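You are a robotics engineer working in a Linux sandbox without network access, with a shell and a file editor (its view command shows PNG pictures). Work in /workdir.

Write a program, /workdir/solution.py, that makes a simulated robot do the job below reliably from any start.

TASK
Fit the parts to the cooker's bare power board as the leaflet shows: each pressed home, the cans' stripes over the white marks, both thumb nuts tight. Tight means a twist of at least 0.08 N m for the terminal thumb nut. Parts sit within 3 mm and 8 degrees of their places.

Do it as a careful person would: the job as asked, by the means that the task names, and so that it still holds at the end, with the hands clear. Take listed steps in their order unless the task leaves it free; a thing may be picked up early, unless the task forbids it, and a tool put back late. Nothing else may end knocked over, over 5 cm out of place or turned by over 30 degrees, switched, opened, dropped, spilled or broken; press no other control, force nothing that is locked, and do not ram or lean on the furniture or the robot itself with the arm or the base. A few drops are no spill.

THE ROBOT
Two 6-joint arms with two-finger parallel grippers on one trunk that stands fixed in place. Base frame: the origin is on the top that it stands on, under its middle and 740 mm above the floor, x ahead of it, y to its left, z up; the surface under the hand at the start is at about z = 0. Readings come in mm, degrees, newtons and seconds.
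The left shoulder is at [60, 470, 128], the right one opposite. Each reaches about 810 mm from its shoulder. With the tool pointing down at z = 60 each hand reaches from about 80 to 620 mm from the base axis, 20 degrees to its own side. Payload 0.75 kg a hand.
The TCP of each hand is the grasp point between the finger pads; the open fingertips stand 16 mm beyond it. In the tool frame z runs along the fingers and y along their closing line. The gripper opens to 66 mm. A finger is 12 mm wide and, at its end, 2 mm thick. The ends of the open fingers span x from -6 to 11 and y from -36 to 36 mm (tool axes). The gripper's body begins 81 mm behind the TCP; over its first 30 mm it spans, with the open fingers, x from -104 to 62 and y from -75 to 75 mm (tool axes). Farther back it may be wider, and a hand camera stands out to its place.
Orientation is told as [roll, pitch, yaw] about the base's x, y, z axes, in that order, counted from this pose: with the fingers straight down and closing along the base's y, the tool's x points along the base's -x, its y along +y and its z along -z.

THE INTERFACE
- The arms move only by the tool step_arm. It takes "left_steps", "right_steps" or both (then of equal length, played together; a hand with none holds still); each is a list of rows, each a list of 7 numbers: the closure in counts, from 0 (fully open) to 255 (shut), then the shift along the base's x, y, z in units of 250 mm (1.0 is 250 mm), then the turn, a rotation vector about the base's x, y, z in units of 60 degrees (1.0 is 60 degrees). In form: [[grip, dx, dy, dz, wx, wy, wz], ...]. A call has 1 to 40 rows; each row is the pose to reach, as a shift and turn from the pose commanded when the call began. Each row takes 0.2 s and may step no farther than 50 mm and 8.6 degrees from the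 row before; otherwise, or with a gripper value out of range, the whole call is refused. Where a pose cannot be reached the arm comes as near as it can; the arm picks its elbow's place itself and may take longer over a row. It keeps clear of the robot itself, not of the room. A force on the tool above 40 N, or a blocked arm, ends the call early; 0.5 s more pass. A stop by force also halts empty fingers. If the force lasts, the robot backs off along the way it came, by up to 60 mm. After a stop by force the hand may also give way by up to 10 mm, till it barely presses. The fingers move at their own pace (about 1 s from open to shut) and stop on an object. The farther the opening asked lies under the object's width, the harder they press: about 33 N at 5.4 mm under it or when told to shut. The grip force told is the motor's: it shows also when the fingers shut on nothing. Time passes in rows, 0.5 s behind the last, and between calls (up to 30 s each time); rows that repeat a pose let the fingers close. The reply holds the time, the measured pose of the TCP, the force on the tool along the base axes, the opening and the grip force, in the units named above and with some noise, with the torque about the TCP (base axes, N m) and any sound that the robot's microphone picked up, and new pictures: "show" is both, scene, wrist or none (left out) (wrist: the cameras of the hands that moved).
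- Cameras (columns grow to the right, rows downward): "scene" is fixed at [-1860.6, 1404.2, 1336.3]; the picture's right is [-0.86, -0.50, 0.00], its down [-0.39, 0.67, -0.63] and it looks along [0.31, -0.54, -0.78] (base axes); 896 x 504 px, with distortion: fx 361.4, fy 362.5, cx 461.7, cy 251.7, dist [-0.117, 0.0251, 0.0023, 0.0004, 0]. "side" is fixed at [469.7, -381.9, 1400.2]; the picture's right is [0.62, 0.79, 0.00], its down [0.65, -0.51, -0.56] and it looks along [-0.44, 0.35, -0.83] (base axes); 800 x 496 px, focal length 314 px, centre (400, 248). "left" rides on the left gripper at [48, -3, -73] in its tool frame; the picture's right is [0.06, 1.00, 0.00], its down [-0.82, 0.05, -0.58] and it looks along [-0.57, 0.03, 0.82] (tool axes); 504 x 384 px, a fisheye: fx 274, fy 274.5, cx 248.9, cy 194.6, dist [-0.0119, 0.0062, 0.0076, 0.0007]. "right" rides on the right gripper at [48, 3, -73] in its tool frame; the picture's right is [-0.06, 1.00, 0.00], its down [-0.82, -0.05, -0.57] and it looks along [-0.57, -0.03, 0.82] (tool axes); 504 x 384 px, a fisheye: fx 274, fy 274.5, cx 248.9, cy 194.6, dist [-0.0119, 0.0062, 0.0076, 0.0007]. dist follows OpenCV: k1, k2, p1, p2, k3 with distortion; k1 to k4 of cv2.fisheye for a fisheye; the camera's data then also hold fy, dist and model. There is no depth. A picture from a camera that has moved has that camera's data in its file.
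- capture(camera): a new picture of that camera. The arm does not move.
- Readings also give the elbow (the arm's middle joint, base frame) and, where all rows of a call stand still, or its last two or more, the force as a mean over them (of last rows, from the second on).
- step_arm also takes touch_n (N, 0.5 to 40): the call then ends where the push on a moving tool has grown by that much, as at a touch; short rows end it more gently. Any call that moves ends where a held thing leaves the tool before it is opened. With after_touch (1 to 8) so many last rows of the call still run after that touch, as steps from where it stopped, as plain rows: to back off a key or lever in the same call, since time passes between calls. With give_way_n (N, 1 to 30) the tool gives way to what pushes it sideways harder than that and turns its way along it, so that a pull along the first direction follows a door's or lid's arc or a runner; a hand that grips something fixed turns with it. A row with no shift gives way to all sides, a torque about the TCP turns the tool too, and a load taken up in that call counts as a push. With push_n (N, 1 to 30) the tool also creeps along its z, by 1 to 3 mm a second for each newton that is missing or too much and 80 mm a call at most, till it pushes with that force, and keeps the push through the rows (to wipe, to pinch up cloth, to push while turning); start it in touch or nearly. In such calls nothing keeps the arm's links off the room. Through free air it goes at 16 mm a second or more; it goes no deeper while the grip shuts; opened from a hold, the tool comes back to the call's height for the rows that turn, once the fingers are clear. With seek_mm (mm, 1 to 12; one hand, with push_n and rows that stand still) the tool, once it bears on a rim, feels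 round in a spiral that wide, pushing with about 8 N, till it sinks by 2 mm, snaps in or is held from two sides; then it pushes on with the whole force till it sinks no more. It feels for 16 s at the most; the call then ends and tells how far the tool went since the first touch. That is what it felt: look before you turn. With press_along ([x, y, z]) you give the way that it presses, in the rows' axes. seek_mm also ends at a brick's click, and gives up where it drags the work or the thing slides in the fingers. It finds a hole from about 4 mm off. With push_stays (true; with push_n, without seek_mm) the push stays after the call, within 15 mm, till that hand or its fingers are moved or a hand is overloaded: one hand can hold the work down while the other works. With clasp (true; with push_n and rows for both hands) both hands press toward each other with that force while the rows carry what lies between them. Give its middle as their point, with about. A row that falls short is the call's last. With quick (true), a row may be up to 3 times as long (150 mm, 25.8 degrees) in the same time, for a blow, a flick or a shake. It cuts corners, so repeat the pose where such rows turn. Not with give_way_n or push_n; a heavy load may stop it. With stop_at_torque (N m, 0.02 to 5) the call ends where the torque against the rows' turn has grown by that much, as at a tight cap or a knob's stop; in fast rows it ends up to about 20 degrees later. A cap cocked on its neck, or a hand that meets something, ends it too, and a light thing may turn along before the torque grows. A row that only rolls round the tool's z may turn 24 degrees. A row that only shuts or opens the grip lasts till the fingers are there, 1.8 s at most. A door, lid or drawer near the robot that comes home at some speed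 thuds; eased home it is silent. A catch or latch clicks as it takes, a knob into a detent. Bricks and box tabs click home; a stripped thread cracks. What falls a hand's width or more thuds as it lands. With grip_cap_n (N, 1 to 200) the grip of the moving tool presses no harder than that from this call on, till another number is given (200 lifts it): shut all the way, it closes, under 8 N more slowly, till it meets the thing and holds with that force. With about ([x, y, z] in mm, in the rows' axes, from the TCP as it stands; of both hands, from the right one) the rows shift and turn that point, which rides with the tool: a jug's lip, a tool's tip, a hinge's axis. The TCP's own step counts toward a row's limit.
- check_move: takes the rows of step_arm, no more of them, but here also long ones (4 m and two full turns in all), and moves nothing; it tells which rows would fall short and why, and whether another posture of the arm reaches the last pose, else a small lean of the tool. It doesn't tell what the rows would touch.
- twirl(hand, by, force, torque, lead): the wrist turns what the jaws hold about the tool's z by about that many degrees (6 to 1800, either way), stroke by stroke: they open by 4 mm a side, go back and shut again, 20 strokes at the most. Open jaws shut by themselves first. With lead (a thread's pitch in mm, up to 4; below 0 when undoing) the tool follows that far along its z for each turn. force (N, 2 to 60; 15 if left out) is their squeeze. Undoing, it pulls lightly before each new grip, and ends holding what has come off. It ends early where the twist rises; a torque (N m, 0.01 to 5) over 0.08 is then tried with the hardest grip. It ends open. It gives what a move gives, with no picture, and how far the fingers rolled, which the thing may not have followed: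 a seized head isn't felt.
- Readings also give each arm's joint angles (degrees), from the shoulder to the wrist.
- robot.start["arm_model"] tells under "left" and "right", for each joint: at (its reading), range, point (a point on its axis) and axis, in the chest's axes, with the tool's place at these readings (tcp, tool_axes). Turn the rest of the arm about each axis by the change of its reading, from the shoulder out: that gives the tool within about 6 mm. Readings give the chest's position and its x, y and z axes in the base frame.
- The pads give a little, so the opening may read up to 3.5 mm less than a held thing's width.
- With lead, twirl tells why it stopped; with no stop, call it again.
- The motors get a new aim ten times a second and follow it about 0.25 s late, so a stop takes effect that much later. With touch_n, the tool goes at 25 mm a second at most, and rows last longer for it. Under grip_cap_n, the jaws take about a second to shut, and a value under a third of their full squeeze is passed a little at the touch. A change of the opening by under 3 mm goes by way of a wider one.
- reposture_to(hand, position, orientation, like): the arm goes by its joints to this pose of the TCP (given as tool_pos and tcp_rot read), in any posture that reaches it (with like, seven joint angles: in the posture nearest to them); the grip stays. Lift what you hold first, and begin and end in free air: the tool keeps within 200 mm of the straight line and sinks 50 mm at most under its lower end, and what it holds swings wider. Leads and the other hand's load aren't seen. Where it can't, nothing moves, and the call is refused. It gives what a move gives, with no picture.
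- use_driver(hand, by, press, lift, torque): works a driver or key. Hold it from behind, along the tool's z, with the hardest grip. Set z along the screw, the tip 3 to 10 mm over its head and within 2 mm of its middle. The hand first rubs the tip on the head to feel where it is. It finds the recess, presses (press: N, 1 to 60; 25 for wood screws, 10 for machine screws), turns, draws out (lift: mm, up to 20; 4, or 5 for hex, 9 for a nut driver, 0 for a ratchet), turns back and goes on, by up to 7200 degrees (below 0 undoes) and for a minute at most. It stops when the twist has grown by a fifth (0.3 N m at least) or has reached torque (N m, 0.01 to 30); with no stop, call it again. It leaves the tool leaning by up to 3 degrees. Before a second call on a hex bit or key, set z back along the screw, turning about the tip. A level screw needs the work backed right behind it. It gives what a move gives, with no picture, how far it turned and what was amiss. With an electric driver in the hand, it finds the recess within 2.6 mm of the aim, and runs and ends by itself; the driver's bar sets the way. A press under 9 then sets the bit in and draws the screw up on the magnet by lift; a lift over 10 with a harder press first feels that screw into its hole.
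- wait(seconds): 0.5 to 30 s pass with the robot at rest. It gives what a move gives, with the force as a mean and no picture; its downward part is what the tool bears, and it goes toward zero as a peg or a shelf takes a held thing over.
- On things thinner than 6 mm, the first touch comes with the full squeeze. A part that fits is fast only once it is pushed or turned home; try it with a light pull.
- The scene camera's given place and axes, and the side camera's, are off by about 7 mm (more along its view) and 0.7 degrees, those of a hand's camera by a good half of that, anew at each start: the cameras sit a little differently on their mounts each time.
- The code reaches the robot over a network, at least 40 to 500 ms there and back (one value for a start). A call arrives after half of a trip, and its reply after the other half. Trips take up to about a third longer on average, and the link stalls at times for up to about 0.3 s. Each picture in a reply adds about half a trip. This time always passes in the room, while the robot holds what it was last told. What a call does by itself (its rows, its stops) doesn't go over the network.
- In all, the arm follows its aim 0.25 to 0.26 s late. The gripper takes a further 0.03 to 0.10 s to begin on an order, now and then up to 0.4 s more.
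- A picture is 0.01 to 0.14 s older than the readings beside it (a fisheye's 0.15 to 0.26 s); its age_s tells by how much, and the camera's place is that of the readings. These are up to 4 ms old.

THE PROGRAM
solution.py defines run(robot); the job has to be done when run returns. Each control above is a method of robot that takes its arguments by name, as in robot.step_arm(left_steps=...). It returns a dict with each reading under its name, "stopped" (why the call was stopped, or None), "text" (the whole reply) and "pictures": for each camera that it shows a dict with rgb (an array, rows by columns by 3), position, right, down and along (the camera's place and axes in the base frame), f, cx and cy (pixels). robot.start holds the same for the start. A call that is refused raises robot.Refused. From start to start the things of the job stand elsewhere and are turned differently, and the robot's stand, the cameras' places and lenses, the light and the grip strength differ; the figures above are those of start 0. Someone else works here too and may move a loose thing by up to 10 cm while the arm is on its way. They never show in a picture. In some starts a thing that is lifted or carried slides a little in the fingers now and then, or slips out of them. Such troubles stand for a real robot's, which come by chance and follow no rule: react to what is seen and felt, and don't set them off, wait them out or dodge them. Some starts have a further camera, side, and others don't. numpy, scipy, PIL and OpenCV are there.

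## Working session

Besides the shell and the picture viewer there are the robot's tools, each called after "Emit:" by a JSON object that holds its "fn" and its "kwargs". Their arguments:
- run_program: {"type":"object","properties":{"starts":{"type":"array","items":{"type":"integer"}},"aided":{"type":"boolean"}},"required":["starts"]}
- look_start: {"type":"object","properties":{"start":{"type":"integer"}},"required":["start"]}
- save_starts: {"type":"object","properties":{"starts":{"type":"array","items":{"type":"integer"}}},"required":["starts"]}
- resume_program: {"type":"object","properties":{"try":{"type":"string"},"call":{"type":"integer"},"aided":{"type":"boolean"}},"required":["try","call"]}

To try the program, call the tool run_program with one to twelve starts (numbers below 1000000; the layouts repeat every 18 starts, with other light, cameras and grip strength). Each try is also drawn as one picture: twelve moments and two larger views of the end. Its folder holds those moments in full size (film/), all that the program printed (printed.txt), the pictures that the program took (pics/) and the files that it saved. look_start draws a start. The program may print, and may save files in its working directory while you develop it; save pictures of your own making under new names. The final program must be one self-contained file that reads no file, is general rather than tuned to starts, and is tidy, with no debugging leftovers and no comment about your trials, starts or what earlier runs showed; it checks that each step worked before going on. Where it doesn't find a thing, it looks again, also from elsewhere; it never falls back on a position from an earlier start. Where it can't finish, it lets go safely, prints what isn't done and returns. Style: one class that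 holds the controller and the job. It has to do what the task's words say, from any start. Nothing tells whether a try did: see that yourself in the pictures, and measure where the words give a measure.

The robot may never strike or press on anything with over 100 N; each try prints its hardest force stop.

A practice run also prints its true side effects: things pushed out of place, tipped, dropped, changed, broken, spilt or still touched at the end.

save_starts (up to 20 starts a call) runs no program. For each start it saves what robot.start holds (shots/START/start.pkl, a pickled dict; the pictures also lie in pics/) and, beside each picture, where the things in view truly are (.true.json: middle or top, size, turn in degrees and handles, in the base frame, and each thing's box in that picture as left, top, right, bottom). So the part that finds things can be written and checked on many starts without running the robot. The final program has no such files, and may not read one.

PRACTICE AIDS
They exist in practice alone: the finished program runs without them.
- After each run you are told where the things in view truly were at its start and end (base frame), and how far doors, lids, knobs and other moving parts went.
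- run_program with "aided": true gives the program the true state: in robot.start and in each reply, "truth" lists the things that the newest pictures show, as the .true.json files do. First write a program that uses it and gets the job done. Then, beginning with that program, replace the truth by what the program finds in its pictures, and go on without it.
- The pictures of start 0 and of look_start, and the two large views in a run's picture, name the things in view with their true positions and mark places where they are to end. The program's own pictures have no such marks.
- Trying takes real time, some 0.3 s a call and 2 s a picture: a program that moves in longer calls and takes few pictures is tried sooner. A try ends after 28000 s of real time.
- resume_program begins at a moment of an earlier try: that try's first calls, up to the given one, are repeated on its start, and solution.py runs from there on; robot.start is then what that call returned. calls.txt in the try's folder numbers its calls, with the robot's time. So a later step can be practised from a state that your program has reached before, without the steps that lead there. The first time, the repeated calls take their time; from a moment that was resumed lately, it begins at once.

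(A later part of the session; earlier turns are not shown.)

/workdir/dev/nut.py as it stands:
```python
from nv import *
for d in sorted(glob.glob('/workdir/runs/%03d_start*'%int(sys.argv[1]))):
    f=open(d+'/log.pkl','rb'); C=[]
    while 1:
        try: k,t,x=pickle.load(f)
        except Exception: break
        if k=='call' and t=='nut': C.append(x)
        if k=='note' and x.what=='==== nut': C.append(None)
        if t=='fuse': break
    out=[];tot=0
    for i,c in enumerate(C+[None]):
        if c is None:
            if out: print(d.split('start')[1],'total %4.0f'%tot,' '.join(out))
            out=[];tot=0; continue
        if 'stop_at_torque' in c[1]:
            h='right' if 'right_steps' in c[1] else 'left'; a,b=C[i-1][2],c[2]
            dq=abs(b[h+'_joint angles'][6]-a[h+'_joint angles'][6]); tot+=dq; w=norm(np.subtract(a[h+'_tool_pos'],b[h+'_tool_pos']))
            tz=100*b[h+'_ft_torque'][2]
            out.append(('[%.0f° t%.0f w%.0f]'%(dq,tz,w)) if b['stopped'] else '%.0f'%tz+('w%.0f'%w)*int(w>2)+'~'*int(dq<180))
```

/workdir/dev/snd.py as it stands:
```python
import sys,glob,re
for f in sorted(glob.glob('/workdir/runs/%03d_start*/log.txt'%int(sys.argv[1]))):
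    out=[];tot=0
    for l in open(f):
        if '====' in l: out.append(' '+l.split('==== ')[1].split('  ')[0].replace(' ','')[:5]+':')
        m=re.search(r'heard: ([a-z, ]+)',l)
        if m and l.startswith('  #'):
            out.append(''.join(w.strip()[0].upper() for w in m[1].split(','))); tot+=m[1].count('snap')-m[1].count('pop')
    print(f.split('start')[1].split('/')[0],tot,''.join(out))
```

Emit:
{"fn": "run_program", "kwargs": {"starts": [101,103,104,105,106,107,108,109,110,111,113,117], "aided": false}}

```text
start 101: the program ran to its end; ended at 2765 s after 1051 calls; force stops 0; side effects: none; picture: runs/032_start101/film.png
truly, at the start (base frame, mm): power transistor middle [178.0, -250.0, 29.0], turned -90.0 degrees; bridge rectifier middle [288.0, -190.0, 29.0], turned -90.0 degrees; finned heat sink middle [408.0, 215.0, 22.0], turned -162.0 degrees; black box capacitor middle [444.0, 23.0, 9.0], turned 63.0 degrees; blue box capacitor middle [157.0, 323.0, 7.0], turned 11.0 degrees; ring choke middle [389.0, -64.0, 19.0], turned -39.0 degrees; yellow box capacitor middle [377.0, -307.0, 19.0], turned -160.0 degrees; disc varistor middle [233.0, 225.0, 27.0], turned -90.0 degrees; brown can capacitor middle [50.0, -184.0, 8.0], turned 135.0 degrees; small transformer middle [289.0, 296.0, 12.0], turned 11.0 degrees; blue can capacitor middle [211.0, 322.0, 6.0], turned -99.0 degrees; blue can capacitor middle [232.0, -282.0, 28.0], turned 100.0 degrees; spring clip middle [144.0, -35.0, 26.0], turned -90.0 degrees; spring clip middle [144.0, -85.0, 26.0], turned -90.0 degrees; terminal thumb nut middle [213.0, 165.0, 27.0], turned -180.0 degrees; terminal thumb nut middle [308.0, -252.0, 27.0], turned 134.0 degrees
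truly, at the end (base frame, mm): finned heat sink middle [307.0, -44.0, 51.0], turned -91.0 degrees; black box capacitor middle [311.0, 30.0, 52.0], turned -91.0 degrees; blue box capacitor middle [275.0, 31.0, 51.0], turned 89.0 degrees; ring choke middle [294.0, 73.0, 56.0], turned -91.0 degrees; yellow box capacitor middle [244.0, 65.0, 50.0], turned 89.0 degrees; disc varistor middle [209.0, 16.0, 48.0], turned -91.0 degrees; brown can capacitor middle [241.0, 20.0, 52.0], turned -91.0 degrees; small transformer middle [246.0, -19.0, 47.0], turned -91.0 degrees; blue can capacitor middle [210.0, -54.0, 49.0], turned -91.0 degrees; blue can capacitor middle [210.0, -21.0, 49.0], turned -91.0 degrees; terminal thumb nut middle [215.0, -100.0, 62.0], turned -26.0 degrees; ceramic fuse middle [210.0, 59.0, 49.0], turned 89.0 degrees; power board leaflet middle [566.0, -122.0, 133.0], turned -90.0 degrees; circuit board holder middle [261.0, -13.0, 38.0], turned -91.0 degrees
NOT FITTED []

start 103: the program ran to its end; ended at 3462 s after 1485 calls; force stops 0; side effects: none; picture: runs/032_start103/film.png
truly, at the start (base frame, mm): power transistor middle [128.0, -300.0, 29.0], turned -90.0 degrees; bridge rectifier middle [238.0, -240.0, 29.0], turned -90.0 degrees; finned heat sink middle [132.0, 280.0, 16.0], turned 39.0 degrees; black box capacitor middle [22.0, -296.0, 18.0], turned -3.0 degrees; blue box capacitor middle [324.0, 247.0, 14.0], turned 132.0 degrees; ring choke middle [382.0, -247.0, 7.0], turned -37.0 degrees; yellow box capacitor middle [402.0, -53.0, 7.0], turned -85.0 degrees; disc varistor middle [183.0, 175.0, 27.0], turned -90.0 degrees; brown can capacitor middle [337.0, -137.0, 20.0], turned -73.0 degrees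; small transformer middle [225.0, 253.0, 12.0], turned -52.0 degrees; blue can capacitor middle [27.0, 205.0, 6.0], turned -111.0 degrees; blue can capacitor middle [321.0, -418.0, 6.0], turned -99.0 degrees; round buzzer middle [279.0, 212.0, 21.0], turned 159.0 degrees; spring clip middle [94.0, -85.0, 26.0], turned -90.0 degrees; spring clip middle [94.0, -135.0, 26.0], turned -90.0 degrees; terminal thumb nut middle [235.0, 135.0, 27.0], turned -111.0 degrees
truly, at the end (base frame, mm): finned heat sink middle [259.0, -95.0, 51.0], turned -90.0 degrees; black box capacitor middle [262.0, -20.0, 52.0], turned 90.0 degrees; blue box capacitor middle [226.0, -20.0, 51.0], turned 90.0 degrees; ring choke middle [244.0, 22.0, 56.0], turned 90.0 degrees; yellow box capacitor middle [194.0, 13.0, 50.0], turned 90.0 degrees; disc varistor middle [160.0, -36.0, 48.0], turned -90.0 degrees; brown can capacitor middle [192.0, -33.0, 51.0], turned -90.0 degrees; small transformer middle [198.0, -71.0, 47.0], turned -90.0 degrees; blue can capacitor middle [162.0, -73.0, 49.0], turned -90.0 degrees; blue can capacitor middle [162.0, -105.0, 49.0], turned -90.0 degrees; terminal thumb nut middle [168.0, -152.0, 62.0], turned 107.0 degrees; ceramic fuse middle [160.0, 8.0, 49.0], turned -90.0 degrees; power board leaflet middle [518.0, -83.0, 133.0], turned -89.0 degrees; circuit board holder middle [212.0, -65.0, 38.0], turned -90.0 degrees; circuit job board middle [207.0, -65.0, 16.0], turned -90.0 degrees
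Setback: the right hand missed the nut.
Setback: the right hand missed the fuse.
NOT FITTED ['nut']

start 104: the program ran to its end; ended at 2756 s after 1161 calls; force stops 0; side effects: none; picture: runs/032_start104/film.png
truly, at the start (base frame, mm): power transistor middle [128.0, -250.0, 29.0], turned -90.0 degrees; bridge rectifier middle [238.0, -190.0, 29.0], turned -90.0 degrees; finned heat sink middle [364.0, 54.0, 20.0], turned -39.0 degrees; black box capacitor middle [267.0, -366.0, 9.0], turned 125.0 degrees; blue box capacitor middle [388.0, -35.0, 7.0], turned -151.0 degrees; ring choke middle [409.0, -312.0, 7.0], turned -151.0 degrees; yellow box capacitor middle [187.0, -310.0, 19.0], turned 18.0 degrees; disc varistor middle [183.0, 225.0, 27.0], turned -90.0 degrees; brown can capacitor middle [270.0, -294.0, 24.0], turned -9.0 degrees; small transformer middle [203.0, 307.0, 12.0], turned -73.0 degrees; blue can capacitor middle [269.0, 309.0, 6.0], turned -31.0 degrees; blue can capacitor middle [371.0, -142.0, 6.0], turned -89.0 degrees; spring clip middle [94.0, -35.0, 26.0], turned -90.0 degrees; spring clip middle [94.0, -85.0, 26.0], turned -90.0 degrees; terminal thumb nut middle [279.0, 210.0, 27.0], turned 151.0 degrees; terminal thumb nut middle [299.0, -274.0, 27.0], turned 116.0 degrees
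truly, at the end (base frame, mm): finned heat sink middle [259.0, -46.0, 51.0], turned -90.0 degrees; black box capacitor middle [262.0, 30.0, 52.0], turned -90.0 degrees; blue box capacitor middle [226.0, 30.0, 51.0], turned 90.0 degrees; ring choke middle [245.0, 71.0, 57.0], turned -90.0 degrees; yellow box capacitor middle [194.0, 63.0, 50.0], turned 90.0 degrees; disc varistor middle [160.0, 12.0, 48.0], turned -90.0 degrees; brown can capacitor middle [192.0, 16.0, 51.0], turned -90.0 degrees; small transformer middle [198.0, -22.0, 47.0], turned 90.0 degrees; blue can capacitor middle [162.0, -57.0, 49.0], turned -90.0 degrees; blue can capacitor middle [162.0, -23.0, 49.0], turned -90.0 degrees; round buzzer middle [200.0, -59.0, 44.0], turned 90.0 degrees; terminal thumb nut middle [220.0, -103.0, 62.0], turned -25.0 degrees; terminal thumb nut middle [168.0, -103.0, 62.0], turned 123.0 degrees; ceramic fuse middle [160.0, 57.0, 50.0], turned -90.0 degrees
NOT FITTED []

start 105: the program ran to its end; ended at 2506 s after 1112 calls; force stops 0; side effects: none; picture: runs/032_start105/film.png
truly, at the start (base frame, mm): power transistor middle [178.0, -250.0, 29.0], turned -90.0 degrees; bridge rectifier middle [288.0, -190.0, 29.0], turned -90.0 degrees; finned heat sink middle [105.0, 152.0, 20.0], turned 176.0 degrees; black box capacitor middle [422.0, 23.0, 9.0], turned -75.0 degrees; blue box capacitor middle [426.0, 68.0, 7.0], turned -177.0 degrees; ring choke middle [175.0, -337.0, 7.0], turned -42.0 degrees; yellow box capacitor middle [289.0, -359.0, 7.0], turned 164.0 degrees; disc varistor middle [233.0, 225.0, 27.0], turned -90.0 degrees; brown can capacitor middle [72.0, -255.0, 8.0], turned 124.0 degrees; small transformer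 middle [84.0, 236.0, 12.0], turned 57.0 degrees; blue can capacitor middle [428.0, 103.0, 6.0], turned -77.0 degrees; blue can capacitor middle [371.0, -296.0, 18.0], turned -42.0 degrees; round buzzer middle [342.0, 277.0, 21.0], turned 8.0 degrees; spring clip middle [144.0, -35.0, 26.0], turned -90.0 degrees; spring clip middle [144.0, -85.0, 26.0], turned -90.0 degrees; terminal thumb nut middle [241.0, 193.0, 27.0], turned -67.0 degrees
truly, at the end (base frame, mm): finned heat sink middle [309.0, -45.0, 51.0], turned -90.0 degrees; black box capacitor middle [312.0, 30.0, 52.0], turned 90.0 degrees; blue box capacitor middle [276.0, 30.0, 51.0], turned -90.0 degrees; ring choke middle [295.0, 72.0, 56.0], turned -90.0 degrees; yellow box capacitor middle [244.0, 63.0, 50.0], turned 90.0 degrees; disc varistor middle [210.0, 13.0, 48.0], turned 90.0 degrees; brown can capacitor middle [242.0, 18.0, 52.0], turned -90.0 degrees; small transformer middle [248.0, -21.0, 47.0], turned 90.0 degrees; blue can capacitor middle [212.0, -24.0, 49.0], turned -90.0 degrees; blue can capacitor middle [212.0, -56.0, 49.0], turned -90.0 degrees; round buzzer middle [250.0, -57.0, 44.0], turned -90.0 degrees; terminal thumb nut middle [218.0, -102.0, 62.0], turned -67.0 degrees; ceramic fuse middle [210.0, 57.0, 49.0], turned -90.0 degrees; power board leaflet middle [578.0, -66.0, 133.0], turned -91.0 degrees; circuit board holder middle [262.0, -15.0, 38.0], turned -90.0 degrees
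Setback: the right hand missed the blue can.
Setback: the right hand missed the choke.
NOT FITTED []

start 106: the program ran to its end; ended at 2621 s after 1223 calls; force stops 0; side effects: none; picture: runs/032_start106/film.png
truly, at the start (base frame, mm): power transistor middle [228.0, -200.0, 29.0], turned -90.0 degrees; bridge rectifier middle [338.0, -140.0, 29.0], turned -90.0 degrees; finned heat sink middle [466.0, 163.0, 19.0], turned 56.0 degrees; black box capacitor middle [321.0, -301.0, 9.0], turned -14.0 degrees; blue box capacitor middle [145.0, 257.0, 7.0], turned -95.0 degrees; ring choke middle [487.0, 68.0, 7.0], turned 81.0 degrees; yellow box capacitor middle [429.0, 77.0, 19.0], turned 96.0 degrees; disc varistor middle [283.0, 275.0, 27.0], turned -90.0 degrees; brown can capacitor middle [499.0, -227.0, 8.0], turned -157.0 degrees; small transformer middle [184.0, 360.0, 12.0], turned 20.0 degrees; blue can capacitor middle [443.0, -80.0, 18.0], turned 40.0 degrees; blue can capacitor middle [406.0, -245.0, 19.0], turned -28.0 degrees; round buzzer middle [253.0, 351.0, 7.0], turned 52.0 degrees; spring clip middle [194.0, 15.0, 26.0], turned -90.0 degrees; spring clip middle [194.0, -35.0, 26.0], turned -90.0 degrees; terminal thumb nut middle [315.0, 221.0, 27.0], turned -76.0 degrees
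truly, at the end (base frame, mm): finned heat sink middle [359.0, 5.0, 51.0], turned -90.0 degrees; black box capacitor middle [363.0, 80.0, 52.0], turned -90.0 degrees; blue box capacitor middle [327.0, 79.0, 51.0], turned 90.0 degrees; ring choke middle [344.0, 121.0, 56.0], turned -90.0 degrees; yellow box capacitor middle [295.0, 112.0, 50.0], turned -90.0 degrees; disc varistor middle [261.0, 63.0, 48.0], turned -90.0 degrees; brown can capacitor middle [293.0, 67.0, 51.0], turned -90.0 degrees; small transformer middle [298.0, 29.0, 47.0], turned -90.0 degrees; blue can capacitor middle [262.0, -6.0, 49.0], turned -90.0 degrees; blue can capacitor middle [262.0, 27.0, 49.0], turned -90.0 degrees; round buzzer middle [300.0, -9.0, 44.0], turned 90.0 degrees; spring clip middle [343.0, -13.0, 60.0], turned 90.0 degrees; terminal thumb nut middle [320.0, -52.0, 62.0], turned -83.0 degrees; ceramic fuse middle [261.0, 107.0, 49.0], turned 90.0 degrees; circuit board holder middle [312.0, 35.0, 38.0], turned -90.0 degrees; circuit job board middle [308.0, 35.0, 16.0], turned -90.0 degrees
NOT FITTED []

start 107: the program ran to its end; ended at 4491 s after 1708 calls; force stops 1, the hardest at 93 N; side effects: pb clip on the floor; pb nut on the floor; picture: runs/032_start107/film.png
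truly, at the start (base frame, mm): power transistor middle [178.0, -200.0, 29.0], turned -90.0 degrees; bridge rectifier middle [288.0, -140.0, 29.0], turned -90.0 degrees; finned heat sink middle [129.0, 245.0, 25.0], turned 89.0 degrees; black box capacitor middle [441.0, 45.0, 9.0], turned -69.0 degrees; blue box capacitor middle [195.0, 334.0, 19.0], turned 146.0 degrees; ring choke middle [384.0, -260.0, 19.0], turned 12.0 degrees; yellow box capacitor middle [199.0, -249.0, 20.0], turned -173.0 degrees; disc varistor middle [233.0, 275.0, 27.0], turned -90.0 degrees; brown can capacitor middle [467.0, -211.0, 8.0], turned -99.0 degrees; small transformer middle [489.0, 262.0, 8.0], turned 131.0 degrees; blue can capacitor middle [420.0, 205.0, 6.0], turned -153.0 degrees; blue can capacitor middle [297.0, -317.0, 6.0], turned -104.0 degrees; round buzzer middle [270.0, 365.0, 7.0], turned 108.0 degrees; spring clip middle [144.0, 15.0, 26.0], turned -90.0 degrees; spring clip middle [144.0, -35.0, 26.0], turned -90.0 degrees; terminal thumb nut middle [271.0, 286.0, 27.0], turned 102.0 degrees
truly, at the end (base frame, mm): power transistor middle [238.0, 53.0, 56.0], turned -50.0 degrees; bridge rectifier middle [264.0, 22.0, 55.0], turned 130.0 degrees; finned heat sink middle [270.0, 50.0, 48.0], turned -50.0 degrees; black box capacitor middle [441.0, 45.0, 9.0], turned -69.0 degrees; blue box capacitor middle [197.0, 333.0, 19.0], turned 146.0 degrees; ring choke middle [383.0, -260.0, 19.0], turned 12.0 degrees; yellow box capacitor middle [199.0, -250.0, 20.0], turned -174.0 degrees; disc varistor middle [390.0, -365.0, 3.0], turned -162.0 degrees; brown can capacitor middle [467.0, -211.0, 8.0], turned -99.0 degrees; small transformer middle [489.0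, 262.0, 8.0], turned 131.0 degrees; blue can capacitor middle [420.0, 205.0, 6.0], turned -153.0 degrees; blue can capacitor middle [297.0, -317.0, 6.0], turned -104.0 degrees; round buzzer middle [270.0, 365.0, 7.0], turned 108.0 degrees; spring clip middle [202.0, 19.0, 61.0], turned -50.0 degrees; terminal thumb nut middle [215.0, -54.0, 65.0], turned -140.0 degrees; circuit board holder middle [210.0, 39.0, 48.0], turned -50.0 degrees
Setback: the nut was not found.
Setback: the nut was not found.
Setback: the fuse was not found.
Setback: the fuse was not found.
NOT FITTED ['nut', 'nut', 'varistor', 'fuse', 'transformer', 'buzzer', 'blue can', 'blue can', 'brown can', 'yellow box', 'blue box', 'black box', 'choke']

start 108: the program ran to its end; ended at 2853 s after 1226 calls; force stops 1, the hardest at 43 N; side effects: none; picture: runs/032_start108/film.png
truly, at the start (base frame, mm): power transistor middle [178.0, -250.0, 29.0], turned -90.0 degrees; bridge rectifier middle [288.0, -190.0, 29.0], turned -90.0 degrees; finned heat sink middle [161.0, 297.0, 20.0], turned -141.0 degrees; black box capacitor middle [373.0, -355.0, 9.0], turned -104.0 degrees; blue box capacitor middle [120.0, 218.0, 19.0], turned -24.0 degrees; ring choke middle [282.0, -327.0, 13.0], turned 90.0 degrees; yellow box capacitor middle [130.0, -331.0, 13.0], turned 115.0 degrees; disc varistor middle [233.0, 225.0, 27.0], turned -90.0 degrees; brown can capacitor middle [444.0, 7.0, 8.0], turned 1.0 degrees; small transformer middle [104.0, 85.0, 12.0], turned -95.0 degrees; blue can capacitor middle [216.0, -149.0, 18.0], turned 112.0 degrees; blue can capacitor middle [230.0, -338.0, 6.0], turned -101.0 degrees; round buzzer middle [437.0, -121.0, 7.0],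 turned -75.0 degrees; spring clip middle [144.0, -35.0, 26.0], turned -90.0 degrees; spring clip middle [144.0, -85.0, 26.0], turned -90.0 degrees; terminal thumb nut middle [225.0, 191.0, 27.0], turned -56.0 degrees
truly, at the end (base frame, mm): finned heat sink middle [310.0, -44.0, 51.0], turned -90.0 degrees; black box capacitor middle [313.0, 31.0, 52.0], turned -90.0 degrees; blue box capacitor middle [277.0, 31.0, 51.0], turned 90.0 degrees; ring choke middle [295.0, 73.0, 56.0], turned -90.0 degrees; yellow box capacitor middle [245.0, 64.0, 50.0], turned -90.0 degrees; disc varistor middle [211.0, 15.0, 48.0], turned -90.0 degrees; brown can capacitor middle [243.0, 18.0, 51.0], turned -90.0 degrees; small transformer middle [249.0, -20.0, 47.0], turned 90.0 degrees; blue can capacitor middle [213.0, -54.0, 49.0], turned -90.0 degrees; blue can capacitor middle [213.0, -21.0, 49.0], turned -90.0 degrees; round buzzer middle [251.0, -56.0, 44.0], turned 90.0 degrees; terminal thumb nut middle [219.0, -101.0, 62.0], turned -81.0 degrees; terminal thumb nut middle [271.0, -101.0, 62.0], turned 49.0 degrees; ceramic fuse middle [211.0, 59.0, 49.0], turned -90.0 degrees; circuit board holder middle [263.0, -14.0, 38.0], turned -90.0 degrees
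Setback: the right hand missed the blue can.
NOT FITTED []

start 109: the program ran to its end; ended at 2481 s after 1101 calls; force stops 0; side effects: none; picture: runs/032_start109/film.png
truly, at the start (base frame, mm): power transistor middle [128.0, -200.0, 29.0], turned -90.0 degrees; bridge rectifier middle [238.0, -140.0, 29.0], turned -90.0 degrees; finned heat sink middle [51.0, 334.0, 16.0], turned -143.0 degrees; black box capacitor middle [360.0, -265.0, 13.0], turned 88.0 degrees; blue box capacitor middle [326.0, 171.0, 19.0], turned -155.0 degrees; ring choke middle [75.0, -301.0, 7.0], turned 73.0 degrees; yellow box capacitor middle [400.0, -34.0, 7.0], turned -122.0 degrees; disc varistor middle [183.0, 275.0, 27.0], turned -90.0 degrees; blue can capacitor middle [155.0, 318.0, 18.0], turned -176.0 degrees; blue can capacitor middle [320.0, -255.0, 18.0], turned 151.0 degrees; round buzzer middle [395.0, 162.0, 7.0], turned -98.0 degrees; terminal thumb nut middle [288.0, 227.0, 27.0], turned -13.0 degrees; terminal thumb nut middle [164.0, -200.0, 27.0], turned 63.0 degrees; power board leaflet middle [523.0, 91.0, 133.0], turned -90.0 degrees; circuit board holder middle [213.0, 35.0, 38.0], turned -90.0 degrees; circuit job board middle [208.0, 35.0, 16.0], turned -90.0 degrees
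truly, at the end (base frame, mm): power transistor middle [242.0, 27.0, 50.0], turned -90.0 degrees; finned heat sink middle [260.0, 5.0, 51.0], turned -90.0 degrees; black box capacitor middle [263.0, 80.0, 53.0], turned -90.0 degrees; blue box capacitor middle [227.0, 79.0, 51.0], turned 90.0 degrees; ring choke middle [244.0, 122.0, 56.0], turned -90.0 degrees; yellow box capacitor middle [195.0, 113.0, 50.0], turned -90.0 degrees; disc varistor middle [161.0, 63.0, 48.0], turned 90.0 degrees; brown can capacitor middle [193.0, 67.0, 52.0], turned -90.0 degrees; small transformer middle [199.0, 29.0, 47.0], turned -90.0 degrees; blue can capacitor middle [163.0, -6.0, 49.0], turned -90.0 degrees; blue can capacitor middle [163.0, 27.0, 49.0], turned -90.0 degrees; ceramic fuse middle [161.0, 108.0, 49.0], turned -90.0 degrees; power board leaflet middle [526.0, 91.0, 133.0], turned -90.0 degrees; circuit board holder middle [213.0, 35.0, 38.0], turned -90.0 degrees
Setback: the left hand did not get to [  7. 334.  53.].
Setback: the left hand missed the heat sink.
NOT FITTED []

start 110: the program ran to its end; ended at 2792 s after 1113 calls; force stops 0; side effects: none; picture: runs/032_start110/film.png
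truly, at the start (base frame, mm): power transistor middle [178.0, -200.0, 29.0], turned -90.0 degrees; bridge rectifier middle [288.0, -140.0, 29.0], turned -90.0 degrees; finned heat sink middle [432.0, 129.0, 22.0], turned -69.0 degrees; black box capacitor middle [299.0, -306.0, 9.0], turned -175.0 degrees; blue box capacitor middle [134.0, 234.0, 19.0], turned 90.0 degrees; ring choke middle [392.0, 28.0, 19.0], turned -120.0 degrees; yellow box capacitor middle [392.0, -157.0, 19.0], turned -155.0 degrees; disc varistor middle [233.0, 275.0, 27.0], turned -90.0 degrees; brown can capacitor middle [242.0, -290.0, 8.0], turned -72.0 degrees; small transformer middle [77.0, 271.0, 12.0], turned -131.0 degrees; blue can capacitor middle [108.0, 164.0, 6.0], turned -4.0 degrees; blue can capacitor middle [111.0, -265.0, 6.0], turned -164.0 degrees; round buzzer middle [164.0, 353.0, 7.0], turned 117.0 degrees; spring clip middle [144.0, 15.0, 26.0], turned -90.0 degrees; spring clip middle [144.0, -35.0, 26.0], turned -90.0 degrees; terminal thumb nut middle [219.0, 242.0, 27.0], turned -8.0 degrees
truly, at the end (base frame, mm): power transistor middle [292.0, 27.0, 50.0], turned 90.0 degrees; bridge rectifier middle [292.0, -13.0, 50.0], turned 90.0 degrees; finned heat sink middle [309.0, 5.0, 51.0], turned -90.0 degrees; black box capacitor middle [313.0, 80.0, 52.0], turned 90.0 degrees; blue box capacitor middle [277.0, 79.0, 52.0], turned 90.0 degrees; ring choke middle [294.0, 122.0, 56.0], turned -90.0 degrees; yellow box capacitor middle [245.0, 113.0, 50.0], turned 90.0 degrees; disc varistor middle [210.0, 64.0, 48.0], turned 90.0 degrees; brown can capacitor middle [242.0, 67.0, 52.0], turned -90.0 degrees; small transformer middle [248.0, 29.0, 47.0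], turned -90.0 degrees; blue can capacitor middle [212.0, -7.0, 49.0], turned -90.0 degrees; blue can capacitor middle [212.0, 27.0, 49.0], turned -90.0 degrees; round buzzer middle [250.0, -8.0, 44.0], turned 90.0 degrees; spring clip middle [293.0, -13.0, 60.0], turned 90.0 degrees; spring clip middle [293.0, 27.0, 60.0], turned -90.0 degrees; terminal thumb nut middle [218.0, -52.0, 62.0], turned 53.0 degrees
Setback: the left hand missed the buzzer.
Setback: the right hand missed the blue can.
Setback: the left hand missed the blue can.
Setback: the left hand missed the blue can.
NOT FITTED []

start 111: the program ran to its end; ended at 3212 s after 1244 calls; force stops 0; side effects: none; picture: runs/032_start111/film.png
truly, at the start (base frame, mm): power transistor middle [128.0, -200.0, 29.0], turned -90.0 degrees; bridge rectifier middle [238.0, -140.0, 29.0], turned -90.0 degrees; finned heat sink middle [208.0, 343.0, 21.0], turned 53.0 degrees; black box capacitor middle [306.0, -37.0, 24.0], turned 91.0 degrees; blue box capacitor middle [284.0, 321.0, 19.0], turned 179.0 degrees; ring choke middle [390.0, -49.0, 7.0], turned -116.0 degrees; yellow box capacitor middle [314.0, -320.0, 7.0], turned -161.0 degrees; disc varistor middle [183.0, 275.0, 27.0], turned -90.0 degrees; brown can capacitor middle [378.0, -139.0, 8.0], turned -142.0 degrees; small transformer middle [341.0, 178.0, 24.0], turned 91.0 degrees; blue can capacitor middle [294.0, 169.0, 18.0], turned -179.0 degrees; round buzzer middle [371.0, 142.0, 7.0], turned 179.0 degrees; spring clip middle [94.0, 15.0, 26.0], turned -90.0 degrees; spring clip middle [94.0, -35.0, 26.0], turned -90.0 degrees; terminal thumb nut middle [192.0, 232.0, 27.0], turned 82.0 degrees; terminal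 thumb nut middle [293.0, -218.0, 27.0], turned -115.0 degrees
truly, at the end (base frame, mm): bridge rectifier middle [241.0, -12.0, 50.0], turned 90.0 degrees; finned heat sink middle [259.0, 6.0, 51.0], turned -90.0 degrees; black box capacitor middle [262.0, 81.0, 52.0], turned -90.0 degrees; blue box capacitor middle [226.0, 80.0, 51.0], turned -90.0 degrees; ring choke middle [244.0, 123.0, 56.0], turned 90.0 degrees; yellow box capacitor middle [194.0, 114.0, 50.0], turned 90.0 degrees; disc varistor middle [160.0, 65.0, 48.0], turned -90.0 degrees; brown can capacitor middle [192.0, 69.0, 51.0], turned -90.0 degrees; small transformer middle [198.0, 30.0, 47.0], turned -90.0 degrees; blue can capacitor middle [162.0, 28.0, 49.0], turned -90.0 degrees; blue can capacitor middle [162.0, -4.0, 49.0], turned -90.0 degrees; round buzzer middle [200.0, -7.0, 44.0], turned -90.0 degrees; spring clip middle [243.0, -12.0, 60.0], turned -91.0 degrees; terminal thumb nut middle [219.0, -51.0, 62.0], turned -18.0 degrees; terminal thumb nut middle [167.0, -51.0, 62.0], turned 54.0 degrees; ceramic fuse middle [160.0, 109.0, 49.0], turned -90.0 degrees
Setback: the right hand did not get to [  41. -155.   51.].
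NOT FITTED ['nut']

start 113: the program ran to its end; ended at 3046 s after 1204 calls; force stops 0; side effects: none; picture: runs/032_start113/film.png
truly, at the start (base frame, mm): power transistor middle [228.0, -200.0, 29.0], turned -90.0 degrees; bridge rectifier middle [338.0, -140.0, 29.0], turned -90.0 degrees; finned heat sink middle [167.0, 204.0, 22.0], turned 6.0 degrees; black box capacitor middle [486.0, -238.0, 9.0], turned 64.0 degrees; blue box capacitor middle [470.0, 287.0, 7.0], turned 152.0 degrees; ring choke middle [501.0, 71.0, 7.0], turned -174.0 degrees; yellow box capacitor middle [395.0, -257.0, 19.0], turned -109.0 degrees; disc varistor middle [283.0, 275.0, 27.0], turned -90.0 degrees; brown can capacitor middle [474.0, -181.0, 8.0], turned 66.0 degrees; small transformer middle [225.0, 375.0, 12.0], turned 162.0 degrees; blue can capacitor middle [437.0, 0.0, 18.0], turned 8.0 degrees; blue can capacitor middle [231.0, -247.0, 18.0], turned 135.0 degrees; spring clip middle [194.0, 15.0, 26.0], turned -90.0 degrees; spring clip middle [194.0, -35.0, 26.0], turned -90.0 degrees; terminal thumb nut middle [310.0, 258.0, 27.0], turned -109.0 degrees; terminal thumb nut middle [263.0, -176.0, 27.0], turned 80.0 degrees
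truly, at the end (base frame, mm): bridge rectifier middle [342.0, -13.0, 50.0], turned -90.0 degrees; finned heat sink middle [360.0, 5.0, 51.0], turned -90.0 degrees; black box capacitor middle [363.0, 81.0, 52.0], turned -90.0 degrees; blue box capacitor middle [327.0, 79.0, 52.0], turned 90.0 degrees; ring choke middle [344.0, 122.0, 56.0], turned -90.0 degrees; yellow box capacitor middle [295.0, 114.0, 50.0], turned -90.0 degrees; disc varistor middle [261.0, 64.0, 48.0], turned 90.0 degrees; brown can capacitor middle [293.0, 68.0, 51.0], turned -90.0 degrees; small transformer middle [299.0, 29.0, 47.0], turned 90.0 degrees; blue can capacitor middle [263.0, 27.0, 49.0], turned -90.0 degrees; blue can capacitor middle [263.0, -5.0, 49.0], turned -90.0 degrees; spring clip middle [343.0, -13.0, 60.0], turned 90.0 degrees; terminal thumb nut middle [320.0, -52.0, 62.0], turned -165.0 degrees; ceramic fuse middle [261.0, 107.0, 49.0], turned 90.0 degrees; circuit board holder middle [313.0, 35.0, 38.0], turned -90.0 degrees; circuit job board middle [308.0, 35.0, 16.0], turned -90.0 degrees
NOT FITTED []

start 117: the program ran to its end; ended at 2653 s after 1063 calls; force stops 0; side effects: none; picture: runs/032_start117/film.png
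truly, at the start (base frame, mm): power transistor middle [228.0, -250.0, 29.0], turned -90.0 degrees; bridge rectifier middle [338.0, -190.0, 29.0], turned -90.0 degrees; finned heat sink middle [471.0, 214.0, 13.0], turned -87.0 degrees; black box capacitor middle [485.0, -14.0, 9.0], turned -137.0 degrees; blue box capacitor middle [134.0, 174.0, 7.0], turned 16.0 degrees; ring choke middle [283.0, -366.0, 7.0], turned 45.0 degrees; yellow box capacitor middle [459.0, -296.0, 14.0], turned -134.0 degrees; disc varistor middle [283.0, 225.0, 27.0], turned -90.0 degrees; brown can capacitor middle [465.0, -161.0, 8.0], turned 85.0 degrees; small transformer middle [183.0, 246.0, 24.0], turned -13.0 degrees; blue can capacitor middle [205.0, 122.0, 20.0], turned -5.0 degrees; blue can capacitor middle [200.0, 83.0, 18.0], turned 0.0 degrees; round buzzer middle [282.0, 272.0, 21.0], turned 171.0 degrees; spring clip middle [194.0, -35.0, 26.0], turned -90.0 degrees; spring clip middle [194.0, -85.0, 26.0], turned -90.0 degrees; terminal thumb nut middle [245.0, 221.0, 27.0], turned 7.0 degrees
truly, at the end (base frame, mm): power transistor middle [342.0, -22.0, 50.0], turned -90.0 degrees; finned heat sink middle [360.0, -44.0, 51.0], turned -90.0 degrees; black box capacitor middle [363.0, 30.0, 52.0], turned -90.0 degrees; blue box capacitor middle [327.0, 30.0, 51.0], turned 90.0 degrees; ring choke middle [345.0, 73.0, 56.0], turned -90.0 degrees; yellow box capacitor middle [295.0, 64.0, 50.0], turned 90.0 degrees; disc varistor middle [261.0, 14.0, 48.0], turned -90.0 degrees; brown can capacitor middle [293.0, 18.0, 51.0], turned -90.0 degrees; small transformer middle [299.0, -21.0, 48.0], turned 90.0 degrees; blue can capacitor middle [263.0, -22.0, 49.0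], turned -90.0 degrees; blue can capacitor middle [263.0, -56.0, 49.0], turned -90.0 degrees; round buzzer middle [301.0, -57.0, 44.0], turned -90.0 degrees; spring clip middle [344.0, -22.0, 60.0], turned 90.0 degrees; terminal thumb nut middle [269.0, -101.0, 62.0], turned -179.0 degrees; terminal thumb nut middle [321.0, -101.0, 62.0], turned 99.0 degrees; ceramic fuse middle [261.0, 58.0, 49.0], turned 90.0 degrees
NOT FITTED []
```

```bash
cd /workdir/dev; timeout 250 python3 nut.py 32 | cut -c1-330; python3 snd.py 32 | cut -c1-220
```

```text
101 total 2192 4w7~ 10w7~ 2w7~ -1w6~ 2w7~ 5w6~ 11w7~ 3w8~ 1w7~ 1w6~ 6w7~ 5w6~ [146° t-8 w7] [20° t1 w1] [19° t-4 w1]
101 total 2204 1w5~ 6w6~ 2w6~ 10w5~ 5w5~ 11w5~ 8w6~ 9w5~ 5w6~ 8w5~ 8w7~ 10w5~ [158° t-5 w7] [21° t-12 w1] [22° t-2 w1]
103 total 10700 8w6~ 2w6~ 8w7~ 6w6~ 4w6~ 7w7~ 2w5~ -4w7~ -3w5~ 13w6~ 8w6~ 8w4~ 3w7~ 4w7~ 6w7~ 6w8~ 7w8~ 6w6~ 5w7~ 8w7~ 9w7~ 10w6~ 4w7~ 9w8~ 5w7~ 9w7~ -1w7~ 2w7~ 9w7~ 5w7~ 12w7~ 8w6~ 4w7~ 7w7~ 5w6~ 8w6~ 7w6~ 9w7~ 1w6~ 1w7~ 3w6~ 5w6~ 3w8~ 2w7~ 8w7~ 4w7~ 0w7~ 4w6~ 5w7~ 8w7~ 1w7~ 9w9~ 5w6~ 6w7~ 6w7~ -5w6~ 5w7~ 5w7~ 6w7~ [3° t-4 w1] 
103 total 3312 -2w5~ 11w4~ 0w5~ 4w4~ 7w4~ 8w4~ 1w2~ 10w4~ 12w4~ 0w4~ 1w5~ -1w5~ 9w4~ 16w6~ 23w5~ 15w6~ 21w6~ 22w4~ 17w7~ [80° t-1 w3] [31° t4 w1] [31° t2 w1]
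104 total 2395 7w5~ 11w7~ 4w5~ 10w6~ 4w5~ 4w6~ 3w6~ 3w6~ 6w6~ 8w5~ 5w5~ 8w5~ 11w6~ 23w6~ [21° t-6 w1] [18° t-13 w1] [18° t-12 w2]
104 total 2715 -1w6~ 3w5~ 1w7~ 7w5~ 1w7~ 1w6~ 7w6~ 5w5~ 1w5~ -5w6~ 5w6~ 8w6~ 1w6~ 13w7~ 16w5~ 15w7~ [18° t5 w1] [12° t-6 w1] [12° t-4 w1]
105 total 3228 3w7~ -2w7~ 3w7~ 2w7~ 5w6~ 9w6~ 4w6~ 1w7~ 6w8~ 1w6~ 2w7~ 5w7~ 2w8~ 19w6~ 15w7~ 16w6~ 15w7~ 17w7~ [163° t-5 w8] [29° t6 w2] [29° t-5 w1]
105 total 2732 4w5~ 0w5~ 1w6~ -7w6~ -1w6~ 5w6~ 0w5~ 2w6~ -5w5~ -5w6~ 2w5~ 0w5~ 10w7~ 10w5~ 9w6~ 10w7~ [19° t7 w1] [19° t7 w1] [20° t8 w1]
106 total 2257 -1w6~ -2w6~ -5w4~ -1w6~ 0w5~ 4w6~ 3w6~ 2w5~ 3w6~ 7w5~ 3w7~ 6w6~ 23w6~ [28° t2 w2] [29° t2 w2] [26° t-7 w1]
106 total 2400 -5w5~ 0w5~ 7w4~ 8w5~ -1w6~ -1w5~ 3w4~ 5w5~ 10w5~ 1w5~ 2w5~ 0w4~ 11w4~ 19w5~ [48° t-4 w2] [8° t-7 w0] [5° t-4 w0]
107 total  309 [142° t0 w34] -3w5~
108 total 2233 5w6~ 4w7~ 3w6~ 4w6~ 5w6~ 9w6~ 5w5~ 2w7~ 7w6~ 7w5~ 9w6~ 1w5~ 19w8~ [32° t-1 w2] [3° t-19 w0] [31° t-4 w2]
108 total 5767 1w6~ 2w4~ 2w6~ -2w5~ 2w5~ -2w5~ 4w5~ 1w5~ 1w5~ -2w6~ 3w6~ -1w5~ 12w5~ 13w6~ 11w7~ 16w6~ 13w7~ 14w7~ 20w7~ 21w7~ 14w6~ 17w7~ 21w7~ 15w9~ 12w7~ 18w9~ 21w8~ 15w7~ 18w6~ 15w9~ 16w6~ 17w7~ 17w7~ 17w8~ [33° t2 w2] [32° t0 w2] [31° t-7 w2]
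109 total 2300 7w6~ 0w5~ 4w6~ 3w5~ 3w5~ 3w5~ -1w5~ 6w5~ 5w5~ 6w6~ 5w6~ 6w5~ 6w6~ [122° t-2 w4] [4° t-10 w0] [2° t-9 w0]
109 total 2217 5w4~ 3w5~ 5w5~ 8w5~ 1w6~ 5w6~ 6w5~ 4w5~ 7w4~ 4w5~ 5w3~ 9w6~ 18w6~ [44° t-7 w2] [2° t5 w0] [2° t4 w0]
110 total 2240 2w7~ 0w7~ 4w7~ 1w5~ 8w6~ 1w6~ 6w7~ 2w6~ 5w6~ 7w6~ 7w7~ 6w6~ [133° t-3 w6] [99° t-5 w4] [2° t2 w0]
110 total 2253 4w4~ 8w5~ 2w5~ 7w6~ 2w5~ 4w6~ 9w6~ 1w5~ 4w6~ 1w6~ 7w5~ 0w6~ 18w7~ [36° t0 w2] [2° t-6 w0] [42° t0 w2]
111 total 2394 17w6~ 2w7~ 4w5~ 10w8~ 6w5~ 7w6~ 2w7~ 1w7~ 12w7~ 2w7~ 5w6~ 1w7~ 3w6~ 18w8~ [19° t0 w1] [17° t-9 w1] [19° t-4 w1]
111 total 9541 8w6~ -3w6~ 3w7~ 1w6~ 7w6~ 3w6~ 6w6~ 3w6~ 5w6~ 9w6~ 8w7~ 7w6~ 18w8~ 6w9~ 3w8~ 3w7~ 6w6~ 9w7~ 5w8~ -2w6~ 2w6~ 3w7~ -2w7~ 7w8~ 10w9~ -3w6~ 6w7~ 6w8~ 7w8~ 3w9~ 3w8~ 6w7~ 0w6~ 1w7~ 4w7~ 2w7~ 7w7~ 3w7~ 4w6~ 4w5~ 4w8~ 8w6~ 0w6~ 1w7~ 6w7~ 7w6~ 5w9~ 2w8~ 4w9~ 4w8~ 4w7~ 3w6~ 6w7~ 3w7~ 8w8~ -4w6~ [45° t4 w2] [134° t1 w7] [4°
113 total 2231 0w6~ 5w6~ 4w6~ 10w5~ 5w6~ -1w6~ 3w6~ 5w6~ 6w5~ 2w5~ 0w6~ 2w5~ 5w5~ [22° t-1 w1] [18° t3 w1] [18° t6 w1]
113 total 2470 5w5~ 6w5~ 0w5~ 1w5~ 2w5~ 3w6~ 3w5~ 3w5~ 5w5~ 2w4~ 6w5~ 5w5~ 0w5~ 4w6~ [105° t1 w5] [13° t1 w0] [13° t1 w1]
117 total 2192 8w6~ 6w6~ 6w5~ 4w6~ 3w6~ 5w6~ 6w6~ 3w6~ 11w7~ 8w6~ 10w5~ 9w6~ [150° t-5 w5] [18° t-9 w1] [21° t-5 w1]
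117 total 2363 8w6~ 3w5~ 2w5~ 8w6~ 3w5~ 7w5~ 3w4~ 3w4~ 7w6~ 7w6~ -1w5~ 7w4~ 5w5~ [120° t-5 w4] [35° t1 w2] [36° t6 w1]
101 16  recti:S trans:S heats:S clip:SPS clip:SPS nut: nut: varis:S fuse:S trans:S buzze:S bluec:S bluec:S brown:S yello:S blueb:S black:S choke:S
103 16  recti:S trans:S heats:S clip:S clip:S nut: nut: varis:S fuse:S trans:S buzze:SPS bluec:S bluec:S brown:S yello:S blueb:S black:S choke:S
104 16  recti:S trans:S heats:S clip:SPS clip:S nut: nut: varis:S fuse:S trans:S buzze:S bluec:S bluec:S brown:S yello:S blueb:S black:S choke:S
105 16  recti:S trans:S heats:S clip:SPS clip:S nut: nut: varis:S fuse:S trans:S buzze:S bluec:S bluec:S brown:S yello:S blueb:S black:S choke:S
106 16  recti:S trans:S heats:SPS clip:SPS clip:SPS nut: nut: varis:S fuse:S trans:S buzze:S bluec:S bluec:S brown:S yello:S blueb:S black:S choke:S
107 2  recti:S trans:S heats:S clip:S clip:SPS nut:PPPTTTTT nut: varis: fuse:
108 16  recti:S trans:S heats:S clip:S clip:SPS nut: nut: varis:S fuse:S trans:S buzze:S bluec:S bluec:S brown:S yello:S blueb:S black:S choke:S
109 16  recti:S trans:S heats:S clip:SPS clip:SPS nut: nut: varis:S fuse:S trans:S buzze:S bluec:S bluec:S brown:S yello:S blueb:S black:S choke:S
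110 16  recti:S trans:S heats:S clip:SPS clip:SPS nut: nut: varis:S fuse:S trans:S buzze:S bluec:S bluec:S brown:S yello:S blueb:S black:S choke:S
111 16  recti:S trans:S heats:S clip:SPS clip:SPS nut: nut: varis:S fuse:S trans:S buzze:S bluec:S bluec:S brown:S yello:S blueb:S black:S choke:S
113 16  recti:S trans:S heats:S clip:S clip:SPS nut: nut: varis:S fuse:S trans:S buzze:S bluec:S bluec:S brown:S yello:S blueb:S black:S choke:S
117 16  recti:S trans:S heats:S clip:SPS clip:SPS nut: nut: varis:S fuse:S trans:S buzze:S bluec:S bluec:S brown:S yello:S blueb:S black:S choke:S
```

```bash
cd /workdir/dev; grep -n "^!\|====\|TROUBLE\|CRASH" ../runs/032_start107/log.txt | cut -c1-260 | head -50
```

```text
227:n31 #102 ==== rectifier  t=395 real=805
286:n51 #132 ==== transistor  t=465 real=894
360:n74 #173 ==== heat sink  t=552 real=1037
422:n96 #203 ==== clip  t=620 real=1136
483:n115 #233 ==== clip  t=695 real=1244
539:! #264 l insert/press/push heard: snap, pop
590:n148 #294 ==== nut  t=829 real=1408
670:! #334 r attempt/advance/tighten heard: pop, pop, pop, thud | stopped in row 21 (right hand): the force on the tool passed its limit at 93 N (the readings are from after the stop); the commanded pose is now the measured one
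672:! #335 l tighten/relax/resync heard: thud, thud, thud, thud
829:! #410 r survey_views/look_from/travel right hand out of reach, approached as far as the arm can: row 14 (row 14: the arm would meet the robot's body; short by 45.0 mm and 7.0 degrees)
866:n198 #428 TROUBLE  why=the nut was not found
1025:! #497 r survey_views/look_from/travel right hand out of reach, approached as far as the arm can: row 14 (row 14: the arm would meet the robot's body; short by 43.0 mm and 7.0 degrees)
1047:n229 #508 TROUBLE  why=the nut was not found
1144:CRASH     self.park(self.other(arm))     ~~~~~~~~~^^^^^^^^^^^^^^^^^   File "solution.py", line 2289, in park     if self.tag and self.reply['clock'] > self.until: self.until = 1e9; raise Cap('cap')                                                          
1146:n253 #547 ==== nut  t=1735 real=2608
1817:CRASH     self.park(self.other(arm))     ~~~~~~~~~^^^^^^^^^^^^^^^^^   File "solution.py", line 2289, in park     if self.tag and self.reply['clock'] > self.until: self.until = 1e9; raise Cap('cap')                                                          
1819:n438 #964 ==== varistor  t=2649 real=4591
2539:CRASH     self.park(self.other(arm))     ~~~~~~~~~^^^^^^^^^^^^^^^^^   File "solution.py", line 2289, in park     if self.tag and self.reply['clock'] > self.until: self.until = 1e9; raise Cap('cap')                                                          
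2546:n630 #1431 ==== fuse  t=3582 real=6559
2679:! #1496 r survey_views/look_from/travel right hand out of reach, approached as far as the arm can: row 13 (row 13: the arm would meet the robot's body; short by 5.0 mm and 1.0 degrees)
2738:n647 #1524 TROUBLE  why=the fuse was not found
2878:! #1592 r survey_views/look_from/travel right hand out of reach, approached as far as the arm can: row 13 (row 13: the arm would meet the robot's body; short by 4.0 mm and 1.0 degrees)
2937:n665 #1620 TROUBLE  why=the fuse was not found
3078:! #1689 r survey_views/look_from/travel right hand out of reach, approached as far as the arm can: row 13 (row 13: the arm would meet the robot's body; short by 7.0 mm and 1.0 degrees)
3115:CRASH     self.park(self.other(arm))     ~~~~~~~~~^^^^^^^^^^^^^^^^^   File "solution.py", line 2289, in park     if self.tag and self.reply['clock'] > self.until: self.until = 1e9; raise Cap('cap')                                                          
```

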